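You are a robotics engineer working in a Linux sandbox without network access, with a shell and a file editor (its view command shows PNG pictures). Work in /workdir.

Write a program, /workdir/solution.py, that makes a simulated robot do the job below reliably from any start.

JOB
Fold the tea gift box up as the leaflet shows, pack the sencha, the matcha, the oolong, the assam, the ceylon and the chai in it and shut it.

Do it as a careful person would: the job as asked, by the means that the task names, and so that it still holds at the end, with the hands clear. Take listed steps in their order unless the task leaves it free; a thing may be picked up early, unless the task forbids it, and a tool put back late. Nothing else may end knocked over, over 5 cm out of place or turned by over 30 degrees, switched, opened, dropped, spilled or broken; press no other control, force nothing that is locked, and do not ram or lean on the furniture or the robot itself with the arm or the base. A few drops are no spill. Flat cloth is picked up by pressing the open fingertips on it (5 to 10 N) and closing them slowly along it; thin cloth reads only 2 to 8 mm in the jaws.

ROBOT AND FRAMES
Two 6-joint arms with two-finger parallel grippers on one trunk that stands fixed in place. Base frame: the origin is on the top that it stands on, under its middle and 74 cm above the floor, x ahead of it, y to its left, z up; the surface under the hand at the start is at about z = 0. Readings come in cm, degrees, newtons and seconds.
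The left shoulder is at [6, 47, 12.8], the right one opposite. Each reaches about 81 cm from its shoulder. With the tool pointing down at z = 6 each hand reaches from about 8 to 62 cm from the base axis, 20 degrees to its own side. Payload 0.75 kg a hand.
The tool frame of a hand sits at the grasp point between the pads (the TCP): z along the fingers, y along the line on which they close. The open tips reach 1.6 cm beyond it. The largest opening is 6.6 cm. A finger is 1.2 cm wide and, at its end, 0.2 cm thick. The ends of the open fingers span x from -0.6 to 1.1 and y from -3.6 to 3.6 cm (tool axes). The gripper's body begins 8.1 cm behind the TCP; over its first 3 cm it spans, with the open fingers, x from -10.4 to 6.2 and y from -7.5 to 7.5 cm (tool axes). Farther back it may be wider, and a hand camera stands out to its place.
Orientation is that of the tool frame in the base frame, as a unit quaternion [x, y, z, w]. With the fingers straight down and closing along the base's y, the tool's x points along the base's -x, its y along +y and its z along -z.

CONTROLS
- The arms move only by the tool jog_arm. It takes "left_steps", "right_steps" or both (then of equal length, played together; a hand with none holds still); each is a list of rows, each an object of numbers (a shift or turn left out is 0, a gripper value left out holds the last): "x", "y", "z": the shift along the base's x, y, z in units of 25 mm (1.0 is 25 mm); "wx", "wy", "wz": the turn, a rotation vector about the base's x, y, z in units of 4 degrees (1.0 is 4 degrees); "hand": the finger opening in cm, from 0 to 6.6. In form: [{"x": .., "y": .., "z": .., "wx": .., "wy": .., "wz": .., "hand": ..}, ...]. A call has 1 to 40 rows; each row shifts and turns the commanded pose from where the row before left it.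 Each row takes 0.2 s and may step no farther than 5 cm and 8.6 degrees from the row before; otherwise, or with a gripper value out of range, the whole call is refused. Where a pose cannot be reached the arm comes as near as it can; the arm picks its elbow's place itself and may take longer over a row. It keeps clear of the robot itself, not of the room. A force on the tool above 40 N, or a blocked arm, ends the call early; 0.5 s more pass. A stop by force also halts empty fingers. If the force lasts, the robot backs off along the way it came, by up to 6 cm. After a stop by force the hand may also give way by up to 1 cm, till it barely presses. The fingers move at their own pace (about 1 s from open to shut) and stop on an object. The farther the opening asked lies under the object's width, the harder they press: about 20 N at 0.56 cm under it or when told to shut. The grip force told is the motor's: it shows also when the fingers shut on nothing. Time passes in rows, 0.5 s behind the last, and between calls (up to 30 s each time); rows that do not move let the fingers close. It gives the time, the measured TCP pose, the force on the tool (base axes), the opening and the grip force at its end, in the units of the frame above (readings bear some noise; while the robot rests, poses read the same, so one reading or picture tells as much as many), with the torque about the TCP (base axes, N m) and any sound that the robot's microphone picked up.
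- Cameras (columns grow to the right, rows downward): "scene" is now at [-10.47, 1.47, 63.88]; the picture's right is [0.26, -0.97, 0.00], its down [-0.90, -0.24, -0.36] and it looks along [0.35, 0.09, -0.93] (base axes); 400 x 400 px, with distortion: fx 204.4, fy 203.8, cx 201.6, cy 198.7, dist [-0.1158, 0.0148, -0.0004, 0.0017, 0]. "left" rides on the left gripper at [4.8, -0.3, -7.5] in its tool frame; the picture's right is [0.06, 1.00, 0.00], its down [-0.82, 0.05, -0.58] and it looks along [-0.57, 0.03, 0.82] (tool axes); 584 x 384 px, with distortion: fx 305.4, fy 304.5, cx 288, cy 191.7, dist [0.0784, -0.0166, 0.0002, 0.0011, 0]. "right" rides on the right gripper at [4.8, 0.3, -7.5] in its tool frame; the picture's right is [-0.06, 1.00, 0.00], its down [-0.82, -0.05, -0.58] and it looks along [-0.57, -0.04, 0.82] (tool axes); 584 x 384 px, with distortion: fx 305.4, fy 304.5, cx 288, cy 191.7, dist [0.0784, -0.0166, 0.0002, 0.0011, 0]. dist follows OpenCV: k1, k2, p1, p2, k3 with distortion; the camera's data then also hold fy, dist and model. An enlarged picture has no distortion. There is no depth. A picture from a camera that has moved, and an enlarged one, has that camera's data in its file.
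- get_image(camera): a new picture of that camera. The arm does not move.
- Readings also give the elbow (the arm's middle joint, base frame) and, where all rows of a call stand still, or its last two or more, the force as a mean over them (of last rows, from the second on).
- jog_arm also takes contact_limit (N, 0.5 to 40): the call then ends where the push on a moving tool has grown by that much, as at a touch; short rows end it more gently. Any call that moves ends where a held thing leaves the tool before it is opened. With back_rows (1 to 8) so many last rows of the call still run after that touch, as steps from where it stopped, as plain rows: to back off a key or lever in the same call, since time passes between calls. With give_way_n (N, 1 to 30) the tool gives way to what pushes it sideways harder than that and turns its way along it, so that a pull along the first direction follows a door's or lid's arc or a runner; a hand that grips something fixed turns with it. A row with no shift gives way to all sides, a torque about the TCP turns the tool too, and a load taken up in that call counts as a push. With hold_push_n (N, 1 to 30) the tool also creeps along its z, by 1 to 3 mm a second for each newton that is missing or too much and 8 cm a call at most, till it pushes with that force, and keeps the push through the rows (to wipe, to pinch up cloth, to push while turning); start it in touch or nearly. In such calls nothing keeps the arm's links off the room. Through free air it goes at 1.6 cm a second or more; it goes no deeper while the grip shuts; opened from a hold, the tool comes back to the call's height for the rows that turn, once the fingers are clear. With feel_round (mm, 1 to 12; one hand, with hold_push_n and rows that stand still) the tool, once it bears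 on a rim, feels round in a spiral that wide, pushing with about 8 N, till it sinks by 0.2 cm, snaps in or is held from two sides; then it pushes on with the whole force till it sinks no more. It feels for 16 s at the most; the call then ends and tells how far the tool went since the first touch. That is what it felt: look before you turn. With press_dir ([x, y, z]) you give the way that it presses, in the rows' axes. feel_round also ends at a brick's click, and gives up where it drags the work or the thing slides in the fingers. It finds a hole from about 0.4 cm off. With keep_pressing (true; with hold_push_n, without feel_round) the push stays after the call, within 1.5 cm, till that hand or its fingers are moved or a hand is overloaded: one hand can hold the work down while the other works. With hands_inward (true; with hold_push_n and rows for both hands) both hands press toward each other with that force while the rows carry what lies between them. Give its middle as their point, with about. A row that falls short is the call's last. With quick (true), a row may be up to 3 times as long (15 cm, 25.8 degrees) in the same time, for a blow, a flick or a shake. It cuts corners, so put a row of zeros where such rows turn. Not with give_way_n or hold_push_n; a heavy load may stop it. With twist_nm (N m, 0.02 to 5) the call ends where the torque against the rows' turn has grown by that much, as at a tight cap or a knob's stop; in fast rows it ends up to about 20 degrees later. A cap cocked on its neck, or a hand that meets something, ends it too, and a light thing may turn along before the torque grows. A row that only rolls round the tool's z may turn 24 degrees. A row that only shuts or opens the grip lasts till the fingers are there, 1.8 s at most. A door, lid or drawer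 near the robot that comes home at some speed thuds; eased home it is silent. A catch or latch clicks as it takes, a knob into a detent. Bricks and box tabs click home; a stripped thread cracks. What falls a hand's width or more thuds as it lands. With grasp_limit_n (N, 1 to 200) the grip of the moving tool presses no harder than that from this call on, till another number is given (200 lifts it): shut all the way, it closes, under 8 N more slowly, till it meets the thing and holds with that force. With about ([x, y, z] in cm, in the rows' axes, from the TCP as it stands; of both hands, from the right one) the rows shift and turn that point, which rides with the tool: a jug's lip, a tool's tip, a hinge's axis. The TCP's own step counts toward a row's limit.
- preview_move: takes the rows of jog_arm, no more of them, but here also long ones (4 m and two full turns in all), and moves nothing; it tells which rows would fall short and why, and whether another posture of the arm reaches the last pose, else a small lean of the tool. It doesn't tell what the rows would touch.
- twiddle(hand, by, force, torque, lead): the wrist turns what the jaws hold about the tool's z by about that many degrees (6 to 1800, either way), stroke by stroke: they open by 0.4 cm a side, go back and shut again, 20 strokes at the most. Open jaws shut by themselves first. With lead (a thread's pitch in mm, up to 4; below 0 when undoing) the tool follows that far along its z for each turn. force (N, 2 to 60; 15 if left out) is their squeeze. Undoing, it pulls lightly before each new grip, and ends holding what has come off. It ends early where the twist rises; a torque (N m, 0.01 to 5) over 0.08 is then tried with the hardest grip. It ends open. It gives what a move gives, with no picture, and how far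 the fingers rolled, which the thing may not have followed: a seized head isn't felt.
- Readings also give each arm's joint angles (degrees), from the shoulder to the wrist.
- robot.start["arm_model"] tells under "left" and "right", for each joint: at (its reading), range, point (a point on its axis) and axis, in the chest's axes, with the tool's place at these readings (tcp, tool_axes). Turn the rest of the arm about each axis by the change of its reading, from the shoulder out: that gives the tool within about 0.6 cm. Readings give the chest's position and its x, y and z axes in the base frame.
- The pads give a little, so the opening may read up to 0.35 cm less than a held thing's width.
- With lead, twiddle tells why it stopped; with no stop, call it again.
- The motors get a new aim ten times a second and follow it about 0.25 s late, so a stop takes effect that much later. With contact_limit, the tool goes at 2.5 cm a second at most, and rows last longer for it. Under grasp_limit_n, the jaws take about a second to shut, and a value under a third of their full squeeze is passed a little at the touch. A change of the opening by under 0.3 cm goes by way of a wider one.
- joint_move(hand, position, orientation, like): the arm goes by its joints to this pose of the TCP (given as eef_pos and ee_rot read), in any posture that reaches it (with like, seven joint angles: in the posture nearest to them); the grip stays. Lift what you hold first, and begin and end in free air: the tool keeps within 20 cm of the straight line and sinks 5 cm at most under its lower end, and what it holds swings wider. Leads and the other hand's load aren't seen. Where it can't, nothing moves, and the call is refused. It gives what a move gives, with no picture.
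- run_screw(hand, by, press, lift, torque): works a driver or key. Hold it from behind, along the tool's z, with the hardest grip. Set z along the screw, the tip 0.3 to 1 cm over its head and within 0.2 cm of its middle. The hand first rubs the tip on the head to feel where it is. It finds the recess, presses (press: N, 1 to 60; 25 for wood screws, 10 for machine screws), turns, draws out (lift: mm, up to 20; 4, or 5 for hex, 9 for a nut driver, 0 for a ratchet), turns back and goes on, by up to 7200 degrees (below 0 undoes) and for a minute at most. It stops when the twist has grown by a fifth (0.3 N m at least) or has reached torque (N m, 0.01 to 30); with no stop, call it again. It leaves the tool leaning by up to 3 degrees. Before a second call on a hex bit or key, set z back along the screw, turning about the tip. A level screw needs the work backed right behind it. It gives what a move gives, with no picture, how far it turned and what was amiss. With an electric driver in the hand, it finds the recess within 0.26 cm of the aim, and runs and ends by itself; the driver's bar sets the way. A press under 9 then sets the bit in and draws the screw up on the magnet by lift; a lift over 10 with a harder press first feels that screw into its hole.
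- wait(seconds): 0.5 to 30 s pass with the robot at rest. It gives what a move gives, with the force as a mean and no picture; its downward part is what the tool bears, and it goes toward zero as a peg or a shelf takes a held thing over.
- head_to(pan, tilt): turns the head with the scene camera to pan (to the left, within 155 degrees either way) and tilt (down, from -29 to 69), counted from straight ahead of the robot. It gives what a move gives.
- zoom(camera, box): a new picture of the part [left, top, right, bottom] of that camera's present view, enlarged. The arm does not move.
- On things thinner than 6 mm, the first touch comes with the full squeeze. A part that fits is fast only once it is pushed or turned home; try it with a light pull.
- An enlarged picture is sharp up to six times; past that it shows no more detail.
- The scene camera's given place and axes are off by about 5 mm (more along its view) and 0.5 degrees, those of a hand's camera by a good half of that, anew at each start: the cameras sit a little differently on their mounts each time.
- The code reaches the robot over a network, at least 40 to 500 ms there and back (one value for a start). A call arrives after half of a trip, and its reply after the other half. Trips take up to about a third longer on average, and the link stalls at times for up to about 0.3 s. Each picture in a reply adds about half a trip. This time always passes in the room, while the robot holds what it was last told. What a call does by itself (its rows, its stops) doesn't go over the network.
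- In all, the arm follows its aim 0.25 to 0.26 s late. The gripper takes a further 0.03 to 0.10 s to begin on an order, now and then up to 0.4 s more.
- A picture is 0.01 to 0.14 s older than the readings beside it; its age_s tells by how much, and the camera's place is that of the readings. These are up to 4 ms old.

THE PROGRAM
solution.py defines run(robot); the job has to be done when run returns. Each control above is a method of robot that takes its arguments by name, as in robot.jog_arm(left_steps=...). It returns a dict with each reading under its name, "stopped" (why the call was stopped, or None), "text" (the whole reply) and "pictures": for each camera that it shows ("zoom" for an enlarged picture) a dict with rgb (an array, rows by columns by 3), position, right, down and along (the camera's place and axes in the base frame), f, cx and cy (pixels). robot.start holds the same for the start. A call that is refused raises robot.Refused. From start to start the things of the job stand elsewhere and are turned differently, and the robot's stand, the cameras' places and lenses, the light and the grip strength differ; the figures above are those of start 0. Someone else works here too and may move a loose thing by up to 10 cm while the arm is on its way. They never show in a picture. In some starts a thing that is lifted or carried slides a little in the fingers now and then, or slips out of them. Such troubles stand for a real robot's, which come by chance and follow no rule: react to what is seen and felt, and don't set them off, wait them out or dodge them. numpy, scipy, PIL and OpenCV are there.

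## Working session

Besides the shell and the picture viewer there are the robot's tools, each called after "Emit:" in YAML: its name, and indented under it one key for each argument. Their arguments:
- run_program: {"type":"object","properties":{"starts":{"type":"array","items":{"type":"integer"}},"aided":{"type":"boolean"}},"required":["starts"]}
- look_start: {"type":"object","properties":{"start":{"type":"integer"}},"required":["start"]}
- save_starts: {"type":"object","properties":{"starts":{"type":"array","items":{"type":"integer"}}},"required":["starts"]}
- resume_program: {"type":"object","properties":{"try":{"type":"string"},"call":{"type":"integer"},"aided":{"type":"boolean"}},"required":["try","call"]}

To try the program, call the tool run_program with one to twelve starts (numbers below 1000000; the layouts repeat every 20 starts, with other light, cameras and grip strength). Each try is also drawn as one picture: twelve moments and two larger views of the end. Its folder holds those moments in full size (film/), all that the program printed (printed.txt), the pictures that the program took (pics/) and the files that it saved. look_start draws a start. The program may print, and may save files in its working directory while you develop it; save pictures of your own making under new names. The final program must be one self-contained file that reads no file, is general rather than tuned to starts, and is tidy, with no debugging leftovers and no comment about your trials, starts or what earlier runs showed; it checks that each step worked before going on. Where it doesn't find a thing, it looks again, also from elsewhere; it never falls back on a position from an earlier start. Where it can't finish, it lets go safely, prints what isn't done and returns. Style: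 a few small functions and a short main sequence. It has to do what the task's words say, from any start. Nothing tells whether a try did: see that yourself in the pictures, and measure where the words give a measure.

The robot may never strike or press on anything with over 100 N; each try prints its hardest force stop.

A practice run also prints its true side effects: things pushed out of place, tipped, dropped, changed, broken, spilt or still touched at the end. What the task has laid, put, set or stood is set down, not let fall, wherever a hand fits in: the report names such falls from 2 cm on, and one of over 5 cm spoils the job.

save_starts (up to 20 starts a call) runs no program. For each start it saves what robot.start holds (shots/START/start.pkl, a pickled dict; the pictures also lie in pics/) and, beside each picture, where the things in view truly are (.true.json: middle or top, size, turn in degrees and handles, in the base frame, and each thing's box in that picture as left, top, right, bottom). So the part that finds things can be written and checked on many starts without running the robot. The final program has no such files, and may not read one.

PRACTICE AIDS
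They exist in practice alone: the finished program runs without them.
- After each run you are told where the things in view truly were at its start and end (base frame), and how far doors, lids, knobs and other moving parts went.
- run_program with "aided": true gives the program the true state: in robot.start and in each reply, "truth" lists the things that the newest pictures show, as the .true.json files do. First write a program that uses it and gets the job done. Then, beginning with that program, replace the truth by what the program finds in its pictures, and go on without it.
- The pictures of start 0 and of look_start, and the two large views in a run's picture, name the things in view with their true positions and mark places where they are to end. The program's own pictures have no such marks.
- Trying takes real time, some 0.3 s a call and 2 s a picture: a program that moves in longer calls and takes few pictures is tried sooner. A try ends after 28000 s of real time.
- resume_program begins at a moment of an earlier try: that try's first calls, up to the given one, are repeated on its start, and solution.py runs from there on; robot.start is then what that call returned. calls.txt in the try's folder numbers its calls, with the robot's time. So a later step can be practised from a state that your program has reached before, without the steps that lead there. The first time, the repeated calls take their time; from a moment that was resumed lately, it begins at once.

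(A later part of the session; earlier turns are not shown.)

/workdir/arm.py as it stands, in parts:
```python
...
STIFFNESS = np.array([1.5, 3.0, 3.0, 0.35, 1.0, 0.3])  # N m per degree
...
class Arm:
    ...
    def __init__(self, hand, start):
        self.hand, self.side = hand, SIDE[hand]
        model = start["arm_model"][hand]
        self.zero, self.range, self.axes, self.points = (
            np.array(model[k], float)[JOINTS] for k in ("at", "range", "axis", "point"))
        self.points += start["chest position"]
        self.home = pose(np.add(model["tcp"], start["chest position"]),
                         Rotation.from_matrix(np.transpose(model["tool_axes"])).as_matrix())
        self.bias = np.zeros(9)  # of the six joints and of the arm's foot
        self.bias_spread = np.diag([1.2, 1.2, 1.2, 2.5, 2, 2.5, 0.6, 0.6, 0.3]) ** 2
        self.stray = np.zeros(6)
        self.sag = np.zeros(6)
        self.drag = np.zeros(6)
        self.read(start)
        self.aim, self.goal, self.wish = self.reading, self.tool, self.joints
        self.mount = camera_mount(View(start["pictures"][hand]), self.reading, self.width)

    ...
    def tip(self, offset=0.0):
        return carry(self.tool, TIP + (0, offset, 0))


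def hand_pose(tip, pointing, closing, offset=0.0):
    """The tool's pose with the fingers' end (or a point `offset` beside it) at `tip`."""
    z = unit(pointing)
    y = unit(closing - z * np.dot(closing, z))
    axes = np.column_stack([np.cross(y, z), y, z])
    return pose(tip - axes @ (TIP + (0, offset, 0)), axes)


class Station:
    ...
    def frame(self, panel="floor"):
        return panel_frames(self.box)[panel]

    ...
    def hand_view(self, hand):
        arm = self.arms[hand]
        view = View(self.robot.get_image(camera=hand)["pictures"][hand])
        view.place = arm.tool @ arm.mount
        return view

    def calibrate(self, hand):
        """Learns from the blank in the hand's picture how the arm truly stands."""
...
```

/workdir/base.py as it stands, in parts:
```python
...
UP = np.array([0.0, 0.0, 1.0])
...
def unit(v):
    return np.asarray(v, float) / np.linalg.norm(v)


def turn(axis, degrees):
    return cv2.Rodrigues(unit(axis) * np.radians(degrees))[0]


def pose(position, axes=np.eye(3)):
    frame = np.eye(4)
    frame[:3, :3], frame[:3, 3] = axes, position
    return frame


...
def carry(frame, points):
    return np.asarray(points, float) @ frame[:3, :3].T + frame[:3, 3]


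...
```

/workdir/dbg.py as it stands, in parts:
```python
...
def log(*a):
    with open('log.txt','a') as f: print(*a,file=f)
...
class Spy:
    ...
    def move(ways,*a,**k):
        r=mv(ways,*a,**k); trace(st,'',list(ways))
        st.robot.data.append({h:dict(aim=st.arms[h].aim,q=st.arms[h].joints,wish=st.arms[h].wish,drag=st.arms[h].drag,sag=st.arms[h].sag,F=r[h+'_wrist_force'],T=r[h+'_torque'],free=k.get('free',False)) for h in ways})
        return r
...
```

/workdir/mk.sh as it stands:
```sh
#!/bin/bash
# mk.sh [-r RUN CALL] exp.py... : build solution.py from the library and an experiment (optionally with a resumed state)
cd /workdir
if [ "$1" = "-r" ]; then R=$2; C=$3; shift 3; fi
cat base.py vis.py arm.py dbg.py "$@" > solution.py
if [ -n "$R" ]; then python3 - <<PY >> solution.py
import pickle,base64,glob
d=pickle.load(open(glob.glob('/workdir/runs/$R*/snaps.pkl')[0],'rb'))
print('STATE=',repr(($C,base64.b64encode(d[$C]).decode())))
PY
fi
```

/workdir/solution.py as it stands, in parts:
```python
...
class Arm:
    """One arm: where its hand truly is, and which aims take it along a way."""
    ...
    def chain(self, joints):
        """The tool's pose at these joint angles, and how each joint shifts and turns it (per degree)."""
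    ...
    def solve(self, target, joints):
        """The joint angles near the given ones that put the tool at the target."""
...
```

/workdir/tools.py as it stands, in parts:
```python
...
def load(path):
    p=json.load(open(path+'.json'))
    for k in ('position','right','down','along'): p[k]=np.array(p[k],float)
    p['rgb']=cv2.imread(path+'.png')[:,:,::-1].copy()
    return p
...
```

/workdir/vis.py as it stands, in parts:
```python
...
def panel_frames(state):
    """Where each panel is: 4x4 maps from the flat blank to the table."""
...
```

View /tmp/m0.png

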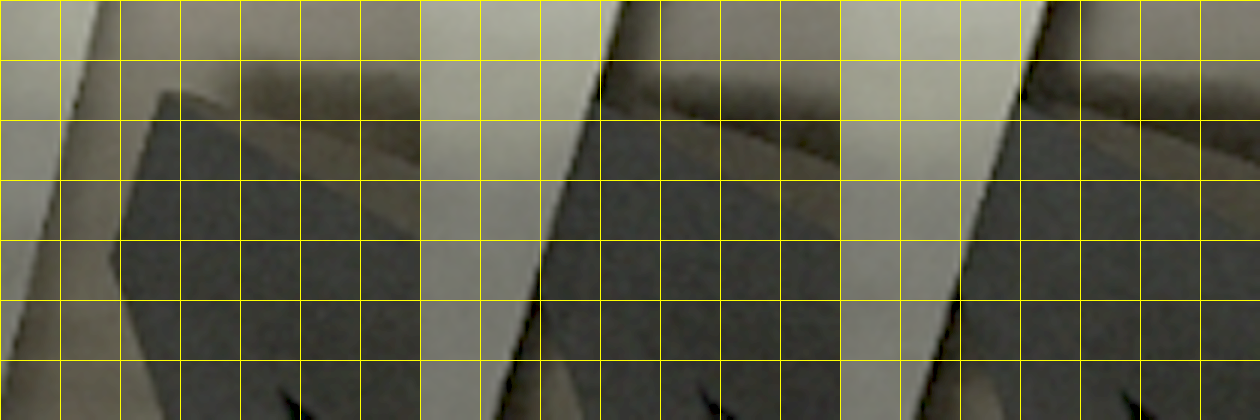

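```bash
cd /workdir && cat > e7.py <<'EOF'
def main(st):
    robot=st.robot; L,R=st.arms['left'],st.arms['right']
    def P(s,x,y,z,tilt,yaw=0,off=0.):
        A=turn([1,0,0],-s*tilt)@turn(UP,s*yaw)
        return st.frame()@hand_pose(np.array([x,s*y,z]),A@-UP,A@[0,1,0],s*off)
    B=st.frame()[:3,:3]
    def edge(th,tilt,r=4.35): t=np.radians(th); return P(1,0,8.15+r*np.cos(t),.0+r*np.sin(t),tilt,0,3.3)
    st.move({'left':[P(1,0,13,1,20,0,3.3),P(1,0,12.8,1,5,0,3.3)]},step=1,free=True)
    st.move({'left':[P(1,0,12.7,0,5,0,3.3)]},step=.4,push={'left':B@[0,0,-6]})
    st.move({'left':[P(1,0,12.5,0,5,0,3.3)]*3},step=.4,push={'left':B@[0,-22,-10]})
    F=18
    for th,tilt in ((3,5),(6,10),(8,17),(10,24),(13,30),(16,30),(20,30),(25,30),(32,30),(40,30),(50,25)):
        t=np.radians(th)
        st.move({'left':[edge(th,tilt)]},step=.15,push={'left':B@[0,-np.cos(t),-np.sin(t)]*F})
        p=carry(np.linalg.inv(st.frame()),L.tip(3.3)); a=robot.seen.get('left side',0)
        log('   th',th,'LS',a,'r',np.hypot(p[1]-8.15,p[2]+.1-.15).round(2),'off',(4.35*(np.arctan2(p[2]+.1-.15,p[1]-8.15)-np.radians(a))).round(2),robot.last['left_torque'])
        if th>4 and a<1: break
EOF
./mk.sh -r 011 11 e7.py
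```

```text
(no output)
```

Emit:
resume_program:
  try: "runs/011_start1"
  call: 11
  aided: true

```text
start 1: the program ran to its end; ended at 47 s after 14 calls; force stops 1, the hardest at 40 N; side effects: tea box is still touched; picture: runs/015_start1/film.png
truly, at the start (base frame, cm): tea gift box middle [16.7, 9.0, 0.2], turned -87.0 degrees; sencha middle [6.4, 29.3, 1.0], turned -135.0 degrees; tea gift box inside top [16.9, 9.0, 0.3], turned -87.0 degrees; matcha middle [4.8, -11.7, 1.0], turned -106.0 degrees; oolong middle [15.0, 28.7, 1.0], turned -110.0 degrees; assam middle [11.3, -13.6, 1.0], turned -99.0 degrees; ceylon middle [24.8, 28.7, 1.0], turned -88.0 degrees; chai middle [21.3, -14.9, 1.0], turned -101.0 degrees; orange t-shirt middle [41.0, 52.3, 2.2], its own corners (two of the hem, then the upper outer ends) [[38.7, 57.3, 0.3], [41.6, 51.9, 0.2], [34.8, 49.1, 0.1], [52.5, 56.7, 0.2]], the middle of its top edge [44.5, 47.8, 0.2], 22% lying open; tea gift box left lid wing middle [33.8, 19.3, 0.2], turned to 0.0 degrees (shut 90.0, open 0.0); tea gift box left back ear middle [25.0, 19.9, 0.2], turned to 0.0 degrees (shut 90.0, open 0.0); tea gift box left side middle [16.1, 19.4, 0.2], turned to -0.0 degrees (shut 90.0, open 0.0); tea gift box lid middle [34.0, 9.9, 0.2], turned to 0.0 degrees (shut 90.0, open 0.0); box leaflet middle [52.8, 10.9, 13.4], turned -87.0 degrees; tea gift box lid flap middle [41.9, 10.4, 0.2], turned to -0.1 degrees (shut 90.0, open 0.0); tea gift box back wall middle [25.6, 9.5, 0.2], turned to 0.0 degrees (shut 90.0, open 0.0)
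truly, at the end (base frame, cm): tea gift box middle [16.8, 8.2, 0.2], turned -86.0 degrees; sencha middle [6.4, 29.3, 1.0], turned -135.0 degrees; tea gift box inside top [17.0, 8.2, 0.3], turned -86.0 degrees; matcha middle [4.8, -11.7, 1.0], turned -106.0 degrees; oolong middle [15.0, 28.7, 1.0], turned -110.0 degrees; assam middle [11.3, -13.6, 1.0], turned -99.0 degrees; ceylon middle [24.8, 28.7, 1.0], turned -88.0 degrees; chai middle [21.3, -14.9, 1.0], turned -101.0 degrees; tea gift box left side middle [16.2, 18.5, 0.2], turned to 1.1 degrees (shut 90.0, open 0.0); tea gift box right side middle [17.5, -2.2, 0.2], turned to 0.1 degrees (shut 90.0, open 0.0); tea gift box front wall middle [7.9, 7.6, 0.2], turned to 0.3 degrees (shut 90.0, open 0.0); tea gift box back wall middle [25.7, 8.7, 0.2], turned to 0.1 degrees (shut 90.0, open 0.0); tea gift box left back ear middle [25.0, 19.1, 0.2], turned to 0.4 degrees (shut 90.0, open 0.0); tea gift box left front ear middle [7.0, 18.0, 0.2], turned to -0.0 degrees (shut 90.0, open 0.0); tea gift box wall top middle [5.3, 7.4, 0.2], turned to 0.0 degrees (shut 90.0, open 0.0); tea gift box right front ear middle [8.3, -2.8, 0.2], turned to 0.4 degrees (shut 90.0, open 0.0)
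truly, parts that move: tea gift box left lid wing turns from 90 (shut) to 0 (open) degrees: 0 at the start, 0 to 0 on the way, 0 at the end; tea gift box left back ear turns from 90 (shut) to 0 (open) degrees: 0 at the start, 0 to 0.4 on the way, 0.4 at the end; tea gift box left side turns from 90 (shut) to 0 (open) degrees: -0 at the start, -0 to 1.1 on the way, 1.1 at the end; tea gift box lid turns from 90 (shut) to 0 (open) degrees: 0 at the start, 0 to 0 on the way, 0 at the end; tea gift box lid flap turns from 90 (shut) to 0 (open) degrees: -0.1 at the start, -0.1 to -0.1 on the way, -0.1 at the end; tea gift box back wall turns from 90 (shut) to 0 (open) degrees: 0 at the start, 0 to 0.1 on the way, 0.1 at the end; tea gift box right side turns from 90 (shut) to 0 (open) degrees: 0.1 at the start, 0.1 to 0.1 on the way, 0.1 at the end; tea gift box front wall turns from 90 (shut) to 0 (open) degrees: 0.2 at the start, 0.2 to 0.3 on the way, 0.3 at the end
```

```bash
cd /workdir && cat runs/015*/log.txt
```

```text
#12 24.4  l 0.06,9.68,1.26 e 0.06,0.17,-0.03 F -1,4,0 w6.6 | x=16.7 y=9.0 yaw=3
#13 26.0  l -0.25,9.92,0.02 e -0.25,0.51,-0.27 F -0,2,17 w6.6 | x=16.7 y=9.0 yaw=3
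  STOP stopped in row 3 (left hand): the force on the tool passed its limit at 40 N (the readings are from after the stop); the commanded pose is now the mea
#14 27.4  l -0.19,9.28,0.11 e 0.00,0.00,0.00 F -0,-2,0 w6.6 | x=16.7 y=9.0 yaw=3
#15 29.1  l -0.13,6.08,2.27 e -0.13,-3.13,1.76 F 1,1,-4 w6.6 | x=16.8 y=8.2 yaw=4 LS=1
   th 3 LS 1.1 r 1.95 off 3.98 [-0.1, -0.02, -0.02]
#16 31.1  l -0.03,6.19,2.81 e -0.03,-3.04,1.79 F 2,-6,0 w6.6 | x=16.8 y=8.2 yaw=4 LS=1
   th 6 LS 1.1 r 2.19 off 4.21 [0.14, 0.01, -0.07]
#17 32.9  l 0.26,6.67,3.43 e 0.26,-2.63,1.86 F 2,-6,-1 w6.6 | x=16.8 y=8.2 yaw=4 LS=1
   th 8 LS 1.1 r 2.62 off 3.97 [0.13, 0.01, -0.08]
#18 34.8  l 0.47,7.21,3.94 e 0.47,-2.21,1.84 F 2,-5,-0 w6.6 | x=16.8 y=8.2 yaw=4 LS=1
   th 10 LS 1.1 r 3.01 off 3.69 [0.15, 0.07, -0.08]
#19 36.6  l 0.42,7.86,4.23 e 0.42,-1.67,1.60 F 1,-5,-0 w6.6 | x=16.8 y=8.2 yaw=4 LS=1
   th 13 LS 1.1 r 3.4 off 3.23 [0.09, 0.07, -0.09]
#20 38.0  l 0.14,8.24,4.00 e 0.14,-1.23,1.15 F 1,-1,-1 w6.6 | x=16.8 y=8.2 yaw=4 LS=1
   th 16 LS 1.1 r 3.61 off 2.73 [0.08, 0.04, -0.08]
#21 39.6  l 0.23,8.04,4.35 e 0.23,-1.33,1.21 F -2,-2,-5 w6.6 | x=16.8 y=8.2 yaw=4 LS=1
   th 20 LS 1.1 r 3.68 off 3.2 [-0.06, -0.07, 0.1]
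#22 41.2  l 0.14,8.07,4.46 e 0.14,-1.16,0.97 F -0,0,-4 w6.6 | x=16.8 y=8.2 yaw=4 LS=1
   th 25 LS 1.1 r 3.79 off 3.28 [-0.07, -0.02, 0.09]
#23 43.0  l -0.10,8.08,4.64 e -0.10,-0.90,0.68 F -0,-0,-4 w6.6 | x=16.8 y=8.2 yaw=4 LS=1
   th 32 LS 1.1 r 3.95 off 3.42 [0.03, 0.1, 0.0]
#24 45.0  l -0.16,8.13,4.76 e -0.16,-0.49,0.31 F -0,-1,-6 w6.6 | x=16.8 y=8.2 yaw=4 LS=1
   th 40 LS 1.1 r 4.12 off 3.48 [-0.11, -0.08, 0.09]
#25 47.2  l -0.38,7.80,4.41 e -0.38,-0.16,-0.31 F -2,5,-0 w6.6 | x=16.8 y=8.2 yaw=4 LS=1
   th 50 LS 1.1 r 3.99 off 3.59 [-0.11, -0.04, 0.06]
```

```bash
cd /workdir && cat > an8.py <<'EOF'
import pickle,glob,numpy as np,sys
import solution as S
st=pickle.load(open('shots/1/start.pkl','rb'))
for h in S.SIDE:
    a=S.Arm(h,st); X=[];Y=[]
    for f in sorted(glob.glob('runs/01*/data.pkl')):
        for d in pickle.load(open(f,'rb')):
            if h in d:
                e=d[h]; qa=a.solve(e['aim'],e['q']); J=a.chain(e['q'])[1]
                tau=np.degrees(J[:3].T@np.array(e['F']))/100+J[3:].T@np.array(e['T'])
                X.append(qa-e['q']);Y.append(-tau)
    X=np.array(X);Y=np.array(Y)
    print(h,len(X))
    for j in range(6):
        p=np.polyfit(X[:,j],Y[:,j],1); print(j,p.round(2),np.std(Y[:,j]-np.polyval(p,X[:,j])).round(2),X[:,j].min().round(2),X[:,j].max().round(2))
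    if h=='left':
        for x,y in list(zip(X,Y))[::2]: print(x.round(2),y.round(2))
EOF
python3 an8.py
```

```text
left 53
0 [ 0.95 -0.08] 0.3 -0.64 1.66
1 [2.55 0.8 ] 1.02 -1.89 0.65
2 [4.05 1.67] 0.83 -2.74 0.35
3 [0.33 0.18] 0.4 -0.85 1.33
4 [2.12 0.  ] 0.99 -2.12 0.5
5 [0.01 0.01] 0.08 -1.14 1.55
[ 0.28  0.05 -0.09  0.27 -0.17  0.36] [0.01 0.75 1.32 0.04 0.3  0.05]
[-0.64 -0.08 -0.82  0.72 -0.02 -0.78] [-0.43 -0.56 -2.05  0.09 -1.04  0.07]
[ 0.15 -0.81 -0.75 -0.03  0.5   0.05] [-0.26 -0.73  0.17 -0.07  0.4   0.01]
[ 0.96 -0.33 -2.48  0.58 -1.41  0.56] [ 0.39 -1.64 -9.58  0.9  -4.63  0.03]
[ 0.33 -0.95 -0.89 -0.48 -0.23  0.76] [-0.06 -1.3  -1.24  0.1  -0.3   0.03]
[ 0.03 -0.84 -1.02  0.39  0.22 -0.45] [ 0.16 -1.43 -1.35  0.07 -0.17 -0.04]
[ 0.07 -0.85 -0.18 -0.59  0.27  0.28] [ 0.11  0.07  1.75 -0.21  1.09 -0.08]
[-0.24 -0.02 -0.88  0.03 -0.14  0.45] [-0.09 -0.35 -1.88  0.23 -0.99  0.09]
[ 0.3  -1.04  0.19 -0.5  -0.29  0.22] [ 0.27  0.01  1.79 -0.12  0.96 -0.06]
[ 0.5   0.08 -0.73  0.55 -1.07 -0.37] [-0.34 -0.37 -1.45  0.13 -0.75  0.09]
[ 0.44  0.32 -1.1   0.53 -0.79 -0.84] [ 0.41  1.37 -3.12  0.31 -2.23 -0.07]
[ 0.67  0.46 -1.24  0.04 -1.18 -0.13] [ 0.52  2.51 -3.81  0.4  -3.11 -0.13]
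[ 0.78  0.65 -1.54  0.07 -0.62  0.01] [ 0.53  1.97 -3.75  0.4  -2.82 -0.08]
[ 0.83  0.57 -1.44  0.03 -0.79 -0.04] [ 0.81  1.95 -3.91  0.51 -2.86 -0.08]
[ 1.01  0.56 -1.41 -0.05 -1.13 -0.18] [ 0.54  2.91 -4.74  0.38 -3.81 -0.23]
[ 1.06  0.32 -1.14 -0.38 -1.15  0.03] [ 0.67  2.35 -3.77  0.41 -3.09 -0.17]
[ 1.51 -1.89 -2.08  0.79 -2.12  1.08] [ 1.05 -3.57 -8.66  1.29 -3.47  0.21]
[ 1.55 -1.7  -2.67  1.32 -1.58  0.01] [  2.07  -4.31 -10.36   1.39  -4.01   0.01]
[ 1.66 -1.54 -2.74  0.57 -1.21  1.43] [ 1.61 -3.89 -9.46  1.39 -3.67  0.13]
[ 0.29 -0.82 -1.07 -0.32 -0.    0.56] [-0.05 -1.28 -1.17  0.13 -0.16  0.04]
[ 0.13  0.38  0.35  0.28 -1.11 -0.54] [ 0.07  4.05  2.35  0.16 -0.84  0.01]
[ 0.11 -0.51 -0.9   0.09  0.09 -0.31] [ 0.24 -1.37 -1.25  0.14 -0.15  0.02]
[-0.22 -0.37  0.05  1.1  -0.25 -1.14] [-0.02 -0.01  1.9  -0.01  0.91  0.08]
[-0.23 -0.18  0.08  1.02 -0.1  -1.03] [-0.39  0.13  1.59 -0.16  0.32  0.04]
[ 0.37 -0.46 -0.71 -0.09 -0.32  0.38] [-0.52 -1.27 -1.08 -0.03 -0.27 -0.05]
[ 0.2  -0.32 -0.85 -0.12  0.18  0.15] [-0.1  -1.13 -1.09  0.03 -0.3  -0.05]
[ 0.15  0.48 -0.71  0.29  0.01 -0.6 ] [-0.02 -0.36 -1.87  0.09 -0.77 -0.04]
right 10
0 [1.12 0.02] 0.21 -0.5 0.28
1 [5.23 2.7 ] 2.51 -1.57 2.27
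2 [4.86 2.  ] 0.66 -0.96 1.46
3 [ 0.47 -0.09] 0.25 -0.69 1.22
4 [ 0.73 -0.14] 1.01 -0.65 0.12
5 [0.01 0.01] 0.05 -1.49 0.57
```

```bash
cd /workdir && cat > an8.py <<'EOF'
import pickle,glob,numpy as np,sys
import solution as S
from scipy.optimize import least_squares
st=pickle.load(open('shots/1/start.pkl','rb'))
D=[]
for k,h in enumerate(S.SIDE):
    a=S.Arm(h,st)
    for f in sorted(glob.glob('runs/01*/data.pkl')):
        if '015' in f: continue
        for d in pickle.load(open(f,'rb')):
            if h in d:
                e=d[h]; qa=a.solve(e['aim'],e['q']); T,J=a.chain(e['q'])
                r=T[:3,:3]@(S.TIP+(0,3.3 if h=='left' else 0,0))
                Jt=np.degrees(J[:3])/100+np.cross(J[3:].T,r).T/100
                D.append((k,qa-e['q'],Jt,np.array(e['F']),e['drag']))
def res(p):
    C=np.exp(p[:6]); out=[]
    for k,dq,Jt,F,drag in D:
        A=-C[:,None]*Jt.T; r=dq-A@F-p[6+6*k:12+6*k]
        Sg=A@A.T*3.5**2+np.diag([.25,.5,.5,.45,.45,.6])**2
        out.append(np.linalg.solve(np.linalg.cholesky(Sg),r))
    return np.r_[np.ravel(out),(p[:6]-np.log([1,.3,.3,1,1,3]))*.3]
s=least_squares(res,np.zeros(18)); print(1/np.exp(s.x[:6]),s.x[6:].reshape(2,6),np.sqrt(np.diag(np.linalg.inv(s.jac.T@s.jac)))[:6],len(D),s.cost)
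for k,dq,Jt,F,drag in D:
    if np.linalg.norm(F)>15: print(k,dq.round(1),(-Jt.T@F).round(1),F)
EOF
python3 an8.py
```

```text
[1.23 4.28 4.32 2.42 3.27 0.09] [[ 0.14 -0.39 -0.43  0.09 -0.16  0.05]
 [ 0.03 -0.7  -0.44  0.06 -0.16 -0.14]] [0.15 0.11 0.1  0.34 0.14 0.24] 49 81.0578867601221
0 [ 0.3  0.4  0.  -0.1 -0.8  0.1] [ 0.3  4.3  2.   0.  -0.6 -0. ] [-1.1  6.3 18.9]
0 [ 1.  -0.3 -2.5  0.6 -1.4  0.6] [ 0.4 -1.9 -9.9  0.7 -4.9 -0.1] [-7.7 24.7  4.7]
0 [ 1.2 -1.6 -2.4  0.  -0.6  1.3] [ 1.4 -3.3 -7.2  1.  -2.6  0.1] [-0.2 14.4 -6.3]
0 [ 0.4  0.3 -1.1  0.5 -0.8 -0.8] [ 0.4  1.2 -3.3  0.3 -2.4 -0.1] [-3.7 13.4 10.6]
0 [ 0.7  0.5 -1.2  0.  -1.2 -0.1] [ 0.4  2.3 -4.   0.4 -3.3 -0.1] [-5.3 18.5 17.2]
0 [ 0.8  0.6 -1.5  0.1 -0.6  0. ] [ 0.5  1.8 -3.9  0.4 -3.  -0.1] [-4.6 17.  14.4]
0 [ 0.8  0.6 -1.4  0.  -0.8 -0. ] [ 0.8  1.8 -4.1  0.5 -3.1 -0.1] [-3.9 17.8 14.5]
0 [ 1.   0.6 -1.4 -0.1 -1.1 -0.2] [ 0.4  2.7 -4.9  0.4 -4.  -0.1] [-7.  22.2 20.5]
0 [ 1.1  0.3 -1.1 -0.4 -1.1  0. ] [ 0.5  2.3 -3.8  0.4 -3.1 -0.1] [-4.8 18.  16.8]
0 [ 0.7  0.5 -1.2  0.  -1.2 -0.1] [ 0.4  2.3 -4.   0.4 -3.3 -0.1] [-5.3 18.5 17.1]
0 [ 1.5 -1.9 -2.1  0.8 -2.1  1.1] [ 1.2 -3.4 -8.5  1.  -3.4  0. ] [-2.3 17.9 -4.7]
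0 [ 1.5 -1.5 -2.2  1.3 -1.5  0. ] [ 1.5 -3.5 -8.1  1.1 -3.   0.1] [-0.6 16.7 -6. ]
0 [ 1.6 -1.7 -2.7  1.3 -1.6  0. ] [  2.   -4.3 -10.3   1.5  -4.    0.1] [-0.8 22.1 -6.7]
0 [ 1.6 -1.6 -2.6  0.8 -1.4  1. ] [ 1.8 -3.7 -8.9  1.3 -3.4  0.1] [-0.3 19.1 -5.9]
0 [ 1.7 -1.5 -2.7  0.6 -1.2  1.4] [ 1.6 -3.9 -9.5  1.3 -3.7  0.1] [-1.4 20.  -6.2]
0 [ 1.7 -1.6 -2.7  0.4 -0.9  1.6] [ 1.8 -3.5 -9.2  1.3 -3.7  0.1] [-0.9 20.4 -4.9]
1 [-0.2  2.3  1.5 -0.5 -0.2 -0.3] [-0.5 18.4  9.6 -0.8  1.7 -0. ] [-2.4 -7.4 36.1]
1 [-0.3  1.6  0.8 -0.7  0.   0.1] [-0.5 13.2  7.3 -0.7  1.4 -0. ] [-1.8 -4.2 25.7]
1 [-0.5  1.9  0.1 -0.4  0.1 -0.5] [-0.6 10.3  2.6 -0.3 -0.7 -0. ] [ -4.  -13.8  22.5]
```

```bash
cd /workdir && sed -i 's/^STIFFNESS = .*/STIFFNESS = np.array([1.2, 4.5, 4.5, 2.0, 3.0, 1.0])  # N m per degree/' arm.py && sed -i 's/        self.sag = np.zeros(6)/        self.sag = np.array([0, -0.5, -0.45, 0, -0.15, 0])  # degrees that its weight takes each joint off its aim/' arm.py
cat > e7.py <<'EOF'
def main(st):
    robot=st.robot; L,R=st.arms['left'],st.arms['right']; L.sag=np.array([0.1,-.4,-.45,0,-.15,0])
    def P(s,x,y,z,tilt,yaw=0,off=0.):
        A=turn([1,0,0],-s*tilt)@turn(UP,s*yaw)
        return st.frame()@hand_pose(np.array([x,s*y,z]),A@-UP,A@[0,1,0],s*off)
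    B=st.frame()[:3,:3]
    def edge(th,tilt,r=4.2): t=np.radians(th); return P(1,0,8.15+r*np.cos(t),-.1+r*np.sin(t),tilt,0,3.3)
    st.move({'left':[P(1,0,13,1,20,0,3.3),P(1,0,12.8,1,5,0,3.3)]},step=1,free=True)
    st.move({'left':[P(1,0,12.7,-.1,5,0,3.3)]},step=.4,push={'left':B@[0,0,-4]})
    st.move({'left':[P(1,0,12.35,-.15,5,0,3.3)]*3},step=.4,push={'left':B@[0,-18,-10]})
    F=18
    for th,tilt in ((3,5),(6,10),(8,17),(10,24),(13,30),(16,30),(20,30),(25,30),(32,30),(40,30),(50,25)):
        t=np.radians(th)
        st.move({'left':[edge(th,tilt)]},step=.15,push={'left':B@[0,-np.cos(t),-np.sin(t)]*F})
        p=carry(np.linalg.inv(st.frame()),L.tip(3.3)); a=robot.seen.get('left side',0)
        log('   th',th,'LS',a,'r',np.hypot(p[1]-8.15,p[2]+.1-.15).round(2),'off',(4.35*(np.arctan2(p[2]+.1-.15,p[1]-8.15)-np.radians(a))).round(2))
        if th>4 and a<2: break
EOF
./mk.sh -r 011 11 e7.py
```

```text
(no output)
```

Emit:
resume_program:
  try: "runs/011_start1"
  call: 11
  aided: true

```text
start 1: the program ran to its end; ended at 31 s after 5 calls; force stops 1, the hardest at 40 N; side effects: none; picture: runs/016_start1/film.png
truly, at the start (base frame, cm): tea gift box middle [16.7, 9.0, 0.2], turned -87.0 degrees; sencha middle [6.4, 29.3, 1.0], turned -135.0 degrees; tea gift box inside top [16.9, 9.0, 0.3], turned -87.0 degrees; matcha middle [4.8, -11.7, 1.0], turned -106.0 degrees; oolong middle [15.0, 28.7, 1.0], turned -110.0 degrees; assam middle [11.3, -13.6, 1.0], turned -99.0 degrees; ceylon middle [24.8, 28.7, 1.0], turned -88.0 degrees; chai middle [21.3, -14.9, 1.0], turned -101.0 degrees; orange t-shirt middle [41.0, 52.3, 2.2], its own corners (two of the hem, then the upper outer ends) [[38.7, 57.3, 0.3], [41.6, 51.9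, 0.2], [34.8, 49.1, 0.1], [52.5, 56.7, 0.2]], the middle of its top edge [44.5, 47.8, 0.2], 22% lying open; tea gift box left lid wing middle [33.8, 19.3, 0.2], turned to 0.0 degrees (shut 90.0, open 0.0); tea gift box left back ear middle [25.0, 19.9, 0.2], turned to 0.0 degrees (shut 90.0, open 0.0); tea gift box left side middle [16.1, 19.4, 0.2], turned to -0.0 degrees (shut 90.0, open 0.0); tea gift box lid middle [34.0, 9.9, 0.2], turned to 0.0 degrees (shut 90.0, open 0.0); box leaflet middle [52.8, 10.9, 13.4], turned -87.0 degrees; tea gift box lid flap middle [41.9, 10.4, 0.2], turned to -0.1 degrees (shut 90.0, open 0.0); tea gift box back wall middle [25.6, 9.5, 0.2], turned to 0.0 degrees (shut 90.0, open 0.0)
truly, at the end (base frame, cm): tea gift box middle [16.8, 8.2, 0.2], turned -87.0 degrees; sencha middle [6.4, 29.3, 1.0], turned -135.0 degrees; tea gift box inside top [17.0, 8.3, 0.3], turned -87.0 degrees; matcha middle [4.8, -11.7, 1.0], turned -106.0 degrees; oolong middle [15.0, 28.7, 1.0], turned -110.0 degrees; assam middle [11.3, -13.6, 1.0], turned -99.0 degrees; ceylon middle [24.8, 28.7, 1.0], turned -88.0 degrees; chai middle [21.3, -14.9, 1.0], turned -101.0 degrees; tea gift box left side middle [16.2, 18.6, 0.2], turned to 0.8 degrees (shut 90.0, open 0.0); tea gift box right side middle [17.4, -2.2, 0.2], turned to 0.1 degrees (shut 90.0, open 0.0); tea gift box front wall middle [7.9, 7.7, 0.2], turned to 0.2 degrees (shut 90.0, open 0.0); tea gift box left back ear middle [25.0, 19.1, 0.2], turned to 0.0 degrees (shut 90.0, open 0.0); tea gift box left front ear middle [7.0, 18.1, 0.2], turned to -0.0 degrees (shut 90.0, open 0.0); tea gift box back wall middle [25.7, 8.8, 0.2], turned to 0.0 degrees (shut 90.0, open 0.0); tea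 gift box wall top middle [5.3, 7.6, 0.2], turned to 0.0 degrees (shut 90.0, open 0.0); tea gift box right front ear middle [8.3, -2.7, 0.2], turned to 0.1 degrees (shut 90.0, open 0.0)
truly, parts that move: tea gift box left lid wing turns from 90 (shut) to 0 (open) degrees: 0 at the start, 0 to 0 on the way, 0 at the end; tea gift box left back ear turns from 90 (shut) to 0 (open) degrees: 0 at the start, 0 to 0 on the way, 0 at the end; tea gift box left side turns from 90 (shut) to 0 (open) degrees: -0 at the start, -0 to 0.8 on the way, 0.8 at the end; tea gift box lid turns from 90 (shut) to 0 (open) degrees: 0 at the start, 0 to 0 on the way, 0 at the end; tea gift box lid flap turns from 90 (shut) to 0 (open) degrees: -0.1 at the start, -0.1 to -0.1 on the way, -0.1 at the end; tea gift box back wall turns from 90 (shut) to 0 (open) degrees: 0 at the start, 0 to 0.1 on the way, 0 at the end; tea gift box right side turns from 90 (shut) to 0 (open) degrees: 0.1 at the start, 0.1 to 0.1 on the way, 0.1 at the end; tea gift box front wall turns from 90 (shut) to 0 (open) degrees: 0.2 at the start, 0.2 to 0.2 on the way, 0.2 at the end
```

```bash
cd /workdir && cat runs/016*/log.txt
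```

```text
#12 24.4  l -0.01,9.57,1.28 e -0.01,0.06,-0.00 F -1,5,0 w6.6 | x=16.7 y=9.0 yaw=3
#13 26.0  l -0.13,9.55,0.10 e -0.13,0.14,-0.09 F 0,2,14 w6.6 | x=16.7 y=9.0 yaw=3
  STOP stopped in row 3 (left hand): the force on the tool passed its limit at 40 N (the readings are from after the stop); the commanded pose is now the mea
#14 27.5  l -0.13,9.10,0.07 e 0.00,0.00,0.00 F 2,-6,3 w6.6 | x=16.7 y=9.0 yaw=3
#15 29.1  l -0.22,7.29,1.69 e -0.22,-1.77,1.28 F 1,-0,-3 w6.6 | x=16.8 y=8.2 yaw=3 LS=1
   th 3 LS 0.8 r 2.67 off 1.9
#16 30.8  l -0.30,7.26,2.08 e -0.30,-1.82,1.17 F 2,-6,-0 w6.6 | x=16.8 y=8.2 yaw=3 LS=1
   th 6 LS 0.8 r 2.64 off 2.1
```

```bash
cd /workdir && cat > e7.py <<'EOF'
def main(st):
    robot=st.robot; L,R=st.arms['left'],st.arms['right']; L.sag=np.array([0.1,-.4,-.45,0,-.15,0])
    def P(s,x,y,z,tilt,yaw=0,off=0.):
        A=turn([1,0,0],-s*tilt)@turn(UP,s*yaw)
        return st.frame()@hand_pose(np.array([x,s*y,z]),A@-UP,A@[0,1,0],s*off)
    B=st.frame()[:3,:3]
    st.move({'left':[P(1,0,13,1,20,0,3.3),P(1,0,12.8,1,5,0,3.3)]},step=1,free=True)
    st.move({'left':[P(1,0,12.7,-.05,5,0,3.3)]},step=.4)
    st.move({'left':[P(1,0,11.9,-.05,5,0,3.3)]},step=.3)
    p0=carry(np.linalg.inv(st.frame()),L.tip(3.3))
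    def edge(th,tilt,r=p0[1]-8.15): t=np.radians(th); return P(1,p0[0],8.15+r*np.cos(t),p0[2]+r*np.sin(t),tilt,0,3.3)
    F=14
    for th,tilt in ((0,5),(3,5),(6,5),(8,10),(10,17),(12,24),(14,30),(16,30),(20,30),(25,30),(32,30),(40,30),(50,25)):
        t=np.radians(th)
        st.move({'left':[edge(th,tilt)]*(3 if th==0 else 1)},step=.15,push={'left':B@[0,-np.cos(t),-np.sin(t)]*F})
        p=carry(np.linalg.inv(st.frame()),L.tip(3.3)); a=robot.seen.get('left side',0)
        log('   th',th,'LS',a,'r',np.hypot(p[1]-8.15,p[2]-p0[2]).round(2),'off',(4.35*(np.arctan2(p[2]-p0[2],p[1]-8.15)-np.radians(a))).round(2))
        if th>4 and a<2: break
EOF
./mk.sh -r 011 11 e7.py
```

```text
(no output)
```

Emit:
resume_program:
  try: "runs/011_start1"
  call: 11
  aided: true

```text
start 1: the program ran to its end; ended at 42 s after 12 calls; force stops 0; side effects: tea box is still touched; picture: runs/017_start1/film.png
truly, at the start (base frame, cm): tea gift box middle [16.7, 9.0, 0.2], turned -87.0 degrees; sencha middle [6.4, 29.3, 1.0], turned -135.0 degrees; tea gift box inside top [16.9, 9.0, 0.3], turned -87.0 degrees; matcha middle [4.8, -11.7, 1.0], turned -106.0 degrees; oolong middle [15.0, 28.7, 1.0], turned -110.0 degrees; assam middle [11.3, -13.6, 1.0], turned -99.0 degrees; ceylon middle [24.8, 28.7, 1.0], turned -88.0 degrees; chai middle [21.3, -14.9, 1.0], turned -101.0 degrees; orange t-shirt middle [41.0, 52.3, 2.2], its own corners (two of the hem, then the upper outer ends) [[38.7, 57.3, 0.3], [41.6, 51.9, 0.2], [34.8, 49.1, 0.1], [52.5, 56.7, 0.2]], the middle of its top edge [44.5, 47.8, 0.2], 22% lying open; tea gift box left lid wing middle [33.8, 19.3, 0.2], turned to 0.0 degrees (shut 90.0, open 0.0); tea gift box left back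 ear middle [25.0, 19.9, 0.2], turned to 0.0 degrees (shut 90.0, open 0.0); tea gift box left side middle [16.1, 19.4, 0.2], turned to -0.0 degrees (shut 90.0, open 0.0); tea gift box lid middle [34.0, 9.9, 0.2], turned to 0.0 degrees (shut 90.0, open 0.0); box leaflet middle [52.8, 10.9, 13.4], turned -87.0 degrees; tea gift box lid flap middle [41.9, 10.4, 0.2], turned to -0.1 degrees (shut 90.0, open 0.0); tea gift box back wall middle [25.6, 9.5, 0.2], turned to 0.0 degrees (shut 90.0, open 0.0)
truly, at the end (base frame, cm): tea gift box middle [16.7, 9.0, 0.2], turned -87.0 degrees; sencha middle [6.4, 29.3, 1.0], turned -135.0 degrees; tea gift box inside top [16.9, 9.0, 0.3], turned -87.0 degrees; matcha middle [4.8, -11.7, 1.0], turned -106.0 degrees; oolong middle [15.0, 28.7, 1.0], turned -110.0 degrees; assam middle [11.3, -13.6, 1.0], turned -99.0 degrees; ceylon middle [24.8, 28.7, 1.0], turned -88.0 degrees; chai middle [21.3, -14.9, 1.0], turned -101.0 degrees; tea gift box left side middle [16.2, 19.4, 0.2], turned to 0.0 degrees (shut 90.0, open 0.0); tea gift box right side middle [17.3, -1.4, 0.2], turned to 0.1 degrees (shut 90.0, open 0.0); tea gift box front wall middle [7.8, 8.5, 0.2], turned to 0.2 degrees (shut 90.0, open 0.0); tea gift box left back ear middle [25.0, 19.8, 0.2], turned to 0.0 degrees (shut 90.0, open 0.0); tea gift box back wall middle [25.6, 9.5, 0.2], turned to 0.1 degrees (shut 90.0, open 0.0); tea gift box left front ear middle [7.0, 18.9, 0.2], turned to -0.0 degrees (shut 90.0, open 0.0); tea gift box right front ear middle [8.1, -1.9, 0.2], turned to 0.0 degrees (shut 90.0, open 0.0); tea gift box wall top middle [5.2, 8.4, 0.2], turned to 0.0 degrees (shut 90.0, open 0.0)
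truly, parts that move: tea gift box left lid wing turns from 90 (shut) to 0 (open) degrees: 0 at the start, 0 to 0 on the way, 0 at the end; tea gift box left back ear turns from 90 (shut) to 0 (open) degrees: 0 at the start, 0 to 0 on the way, 0 at the end; tea gift box left side turns from 90 (shut) to 0 (open) degrees: -0 at the start, -0 to 10.9 on the way, 0 at the end; tea gift box lid turns from 90 (shut) to 0 (open) degrees: 0 at the start, 0 to 0 on the way, 0 at the end; tea gift box lid flap turns from 90 (shut) to 0 (open) degrees: -0.1 at the start, -0.1 to -0.1 on the way, -0.1 at the end; tea gift box back wall turns from 90 (shut) to 0 (open) degrees: 0 at the start, 0 to 0.1 on the way, 0.1 at the end; tea gift box right side turns from 90 (shut) to 0 (open) degrees: 0.1 at the start, 0.1 to 0.1 on the way, 0.1 at the end; tea gift box front wall turns from 90 (shut) to 0 (open) degrees: 0.2 at the start, 0.2 to 0.2 on the way, 0.2 at the end
```

```bash
cd /workdir && cat runs/017*/log.txt
```

```text
#12 24.4  l -0.01,9.57,1.28 e -0.01,0.06,-0.00 F -1,5,0 w6.6 | x=16.7 y=9.0 yaw=3
#13 26.0  l -0.10,9.25,0.12 e -0.10,-0.17,-0.12 F 1,-2,5 w6.6 | x=16.7 y=9.0 yaw=3
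#14 27.6  l -0.03,9.06,0.03 e -0.03,0.45,-0.20 F -3,10,6 w6.6 | x=16.7 y=9.0 yaw=3
#15 29.7  l -0.05,9.05,0.12 e -0.02,-0.01,0.05 F 1,9,3 w6.6 | x=16.7 y=9.0 yaw=3
   th 0 LS 0.0 r 4.19 off 0.04
#16 31.1  l -0.03,9.06,0.27 e 0.00,0.00,-0.02 F -0,12,-5 w6.6 | x=16.7 y=9.0 yaw=3 LS=2
   th 3 LS 2.4 r 4.2 off 0.04
#17 32.5  l -0.02,9.04,0.38 e 0.01,-0.00,-0.13 F 1,7,-6 w6.6 | x=16.7 y=9.0 yaw=3 LS=4
   th 6 LS 3.8 r 4.19 off 0.05
#18 34.1  l -0.03,9.07,0.79 e -0.00,0.01,-0.16 F 2,6,-3 w6.6 | x=16.7 y=9.0 yaw=3 LS=5
   th 8 LS 5.1 r 4.19 off 0.07
#19 35.9  l -0.06,9.17,1.28 e -0.03,0.04,-0.20 F 2,6,-3 w6.6 | x=16.7 y=9.0 yaw=3 LS=6
   th 10 LS 6.3 r 4.22 off 0.09
#20 37.6  l -0.07,9.33,1.84 e -0.03,0.09,-0.17 F 2,5,-3 w6.6 | x=16.7 y=9.0 yaw=3 LS=9
   th 12 LS 8.6 r 4.27 off 0.09
#21 39.4  l -0.05,9.52,2.18 e -0.02,0.15,-0.27 F 3,6,-2 w6.6 | x=16.7 y=9.0 yaw=3 LS=9
   th 14 LS 9.1 r 4.31 off 0.09
#22 40.7  l -0.06,9.49,2.34 e -0.03,0.16,-0.25 F -1,11,-6 w6.6 | x=16.7 y=9.0 yaw=3 LS=11
   th 16 LS 10.9 r 4.31 off 0.12
#23 42.0  l -0.22,8.59,3.32 e -0.19,-0.65,0.45 F -0,-0,-3 w6.6 | x=16.7 y=9.0 yaw=3
   th 20 LS 0.0 r 3.75 off 2.22
```

```bash
cd /workdir && cat > e7.py <<'EOF'
def main(st):
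    robot=st.robot; L,R=st.arms['left'],st.arms['right']; L.sag=np.array([0.1,-.4,-.45,0,-.15,0])
    F0=st.frame(); B=F0[:3,:3]
    n=unit([1,1.85,0]); c=np.array([10.5,11.86,0])
    def P(p,tilt=20):
        t=np.radians(tilt); return F0@hand_pose(np.array(p),-UP*np.cos(t)-n*np.sin(t),n,3.3)
    st.move({'left':[pose([0,0,2])@L.goal,P(c+.4*n+2*UP),P(c+.3*n+UP)]},step=2,free=True)
    log(st.calibrate('left'))
    st.move({'left':[P(c+.25*n-.05*UP)]},step=.4)
    st.move({'left':[P(c-.6*n-.05*UP)]},step=.3)
    p0=carry(np.linalg.inv(F0),L.tip(3.3)); log(p0,(p0-c)@n)
    F=15
    for side,ear in ((0,0),(2,5),(4,10),(5,15),(6,20),(7,25),(7,30),(7,40),(7,50)):
        T=np.linalg.inv(F0)@panel_frames({**st.box,'left side':side,'left back ear':ear})['left back ear']
        st.move({'left':[P(carry(T,p0+.2*UP)-.2*UP)]*(3 if ear==0 else 1)},step=.15,push={'left':-B@T[:3,:3]@n*F})
        if ear>6 and abs(L.force).max()<6: break
    st.hand_view('left')
    st.move({'left':[pose(B@n*1.5)@L.goal]},step=.3)
    st.hand_view('left')
EOF
./mk.sh -r 011 11 e7.py
```

```text
(no output)
```

Emit:
resume_program:
  try: "runs/011_start1"
  call: 11
  aided: true

```text
start 1: the program ran to its end; ended at 44 s after 13 calls; force stops 0; side effects: tea box is still touched; picture: runs/018_start1/film.png
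truly, at the start (base frame, cm): tea gift box middle [16.7, 9.0, 0.2], turned -87.0 degrees; sencha middle [6.4, 29.3, 1.0], turned -135.0 degrees; tea gift box inside top [16.9, 9.0, 0.3], turned -87.0 degrees; matcha middle [4.8, -11.7, 1.0], turned -106.0 degrees; oolong middle [15.0, 28.7, 1.0], turned -110.0 degrees; assam middle [11.3, -13.6, 1.0], turned -99.0 degrees; ceylon middle [24.8, 28.7, 1.0], turned -88.0 degrees; chai middle [21.3, -14.9, 1.0], turned -101.0 degrees; orange t-shirt middle [41.0, 52.3, 2.2], its own corners (two of the hem, then the upper outer ends) [[38.7, 57.3, 0.3], [41.6, 51.9, 0.2], [34.8, 49.1, 0.1], [52.5, 56.7, 0.2]], the middle of its top edge [44.5, 47.8, 0.2], 22% lying open; tea gift box left lid wing middle [33.8, 19.3, 0.2], turned to 0.0 degrees (shut 90.0, open 0.0); tea gift box left back ear middle [25.0, 19.9, 0.2], turned to 0.0 degrees (shut 90.0, open 0.0); tea gift box left side middle [16.1, 19.4, 0.2], turned to -0.0 degrees (shut 90.0, open 0.0); tea gift box lid middle [34.0, 9.9, 0.2], turned to 0.0 degrees (shut 90.0, open 0.0); box leaflet middle [52.8, 10.9, 13.4], turned -87.0 degrees; tea gift box lid flap middle [41.9, 10.4, 0.2], turned to -0.1 degrees (shut 90.0, open 0.0); tea gift box back wall middle [25.6, 9.5, 0.2], turned to 0.0 degrees (shut 90.0, open 0.0)
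truly, at the end (base frame, cm): tea gift box middle [16.7, 9.0, 0.2], turned -87.0 degrees; sencha middle [6.4, 29.3, 1.0], turned -135.0 degrees; tea gift box inside top [16.9, 9.0, 0.3], turned -87.0 degrees; matcha middle [4.8, -11.7, 1.0], turned -106.0 degrees; oolong middle [15.0, 28.7, 1.0], turned -110.0 degrees; assam middle [11.3, -13.6, 1.0], turned -99.0 degrees; ceylon middle [24.8, 28.7, 1.0], turned -88.0 degrees; chai middle [21.3, -14.9, 1.0], turned -101.0 degrees; tea gift box left back ear middle [25.0, 19.9, 0.2], turned to 2.1 degrees (shut 90.0, open 0.0); tea gift box right side middle [17.2, -1.4, 0.2], turned to 0.1 degrees (shut 90.0, open 0.0); tea gift box left lid wing middle [33.8, 19.3, 0.2], turned to -0.0 degrees (shut 90.0, open 0.0); tea gift box front wall middle [7.8, 8.6, 0.2], turned to 0.2 degrees (shut 90.0, open 0.0); tea gift box back wall middle [25.6, 9.5, 0.2], turned to 0.1 degrees (shut 90.0, open 0.0); tea gift box right front ear middle [8.1, -1.8, 0.2], turned to 0.0 degrees (shut 90.0, open 0.0); tea gift box left side middle [16.1, 19.4, 0.2], turned to 0.1 degrees (shut 90.0, open 0.0); tea gift box wall top middle [5.2, 8.4, 0.2], turned to 0.0 degrees (shut 90.0, open 0.0)
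truly, parts that move: tea gift box left lid wing turns from 90 (shut) to 0 (open) degrees: 0 at the start, 0 to 0 on the way, -0 at the end; tea gift box left back ear turns from 90 (shut) to 0 (open) degrees: 0 at the start, 0 to 15.8 on the way, 2.1 at the end; tea gift box left side turns from 90 (shut) to 0 (open) degrees: -0 at the start, -0 to 6.3 on the way, 0.1 at the end; tea gift box lid turns from 90 (shut) to 0 (open) degrees: 0 at the start, 0 to 0 on the way, 0 at the end; tea gift box lid flap turns from 90 (shut) to 0 (open) degrees: -0.1 at the start, -0.1 to -0.1 on the way, -0.1 at the end; tea gift box back wall turns from 90 (shut) to 0 (open) degrees: 0 at the start, 0 to 0.1 on the way, 0.1 at the end; tea gift box right side turns from 90 (shut) to 0 (open) degrees: 0.1 at the start, 0.1 to 0.1 on the way, 0.1 at the end; tea gift box front wall turns from 90 (shut) to 0 (open) degrees: 0.2 at the start, 0.2 to 0.2 on the way, 0.2 at the end
```

```bash
cd /workdir && cat runs/018*/log.txt
```

```text
#12 25.0  l 9.09,9.37,2.09 e -0.08,-0.03,-0.04 F 1,-1,3 w6.6 | x=16.7 y=9.0 yaw=3
(np.int64(121), np.int64(124))
#14 28.0  l 9.12,9.25,1.15 e -0.03,-0.11,0.07 F -1,2,12 w6.6 | x=16.7 y=9.0 yaw=3
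#15 29.7  l 9.23,9.11,1.17 e 0.49,0.51,0.09 F -8,15,13 w6.6 | x=16.7 y=9.0 yaw=3
[10.59 11.91  0.06] 0.0830856207501704
#16 32.1  l 9.04,9.00,1.19 e -0.07,-0.18,0.01 F 12,5,-4 w6.6 | x=16.7 y=9.0 yaw=3
#17 33.8  l 8.85,9.10,1.60 e -0.24,-0.06,-0.10 F 6,9,-4 w6.6 | x=16.7 y=9.0 yaw=3 LBE=5 LS=1
#18 35.6  l 8.80,9.08,2.09 e -0.23,-0.03,-0.10 F 5,9,-4 w6.6 | x=16.7 y=9.0 yaw=3 LBE=9 LS=4
#19 37.2  l 8.74,9.06,2.44 e -0.20,0.00,-0.18 F 7,8,-3 w6.6 | x=16.7 y=9.0 yaw=3 LBE=13 LS=4
#20 38.8  l 8.66,8.97,2.83 e -0.16,-0.02,-0.20 F 4,9,-3 w6.6 | x=16.7 y=9.0 yaw=3 LBE=16 LS=6
#21 40.4  l 6.65,7.98,3.23 e -2.01,-0.94,-0.21 F 3,-2,-2 w6.6 | x=16.7 y=9.0 yaw=3 LBE=2
#23 43.2  l 9.38,10.44,3.19 e -0.00,0.20,-0.24 F 4,-5,-3 w6.6 | x=16.7 y=9.0 yaw=3 LBE=2
```

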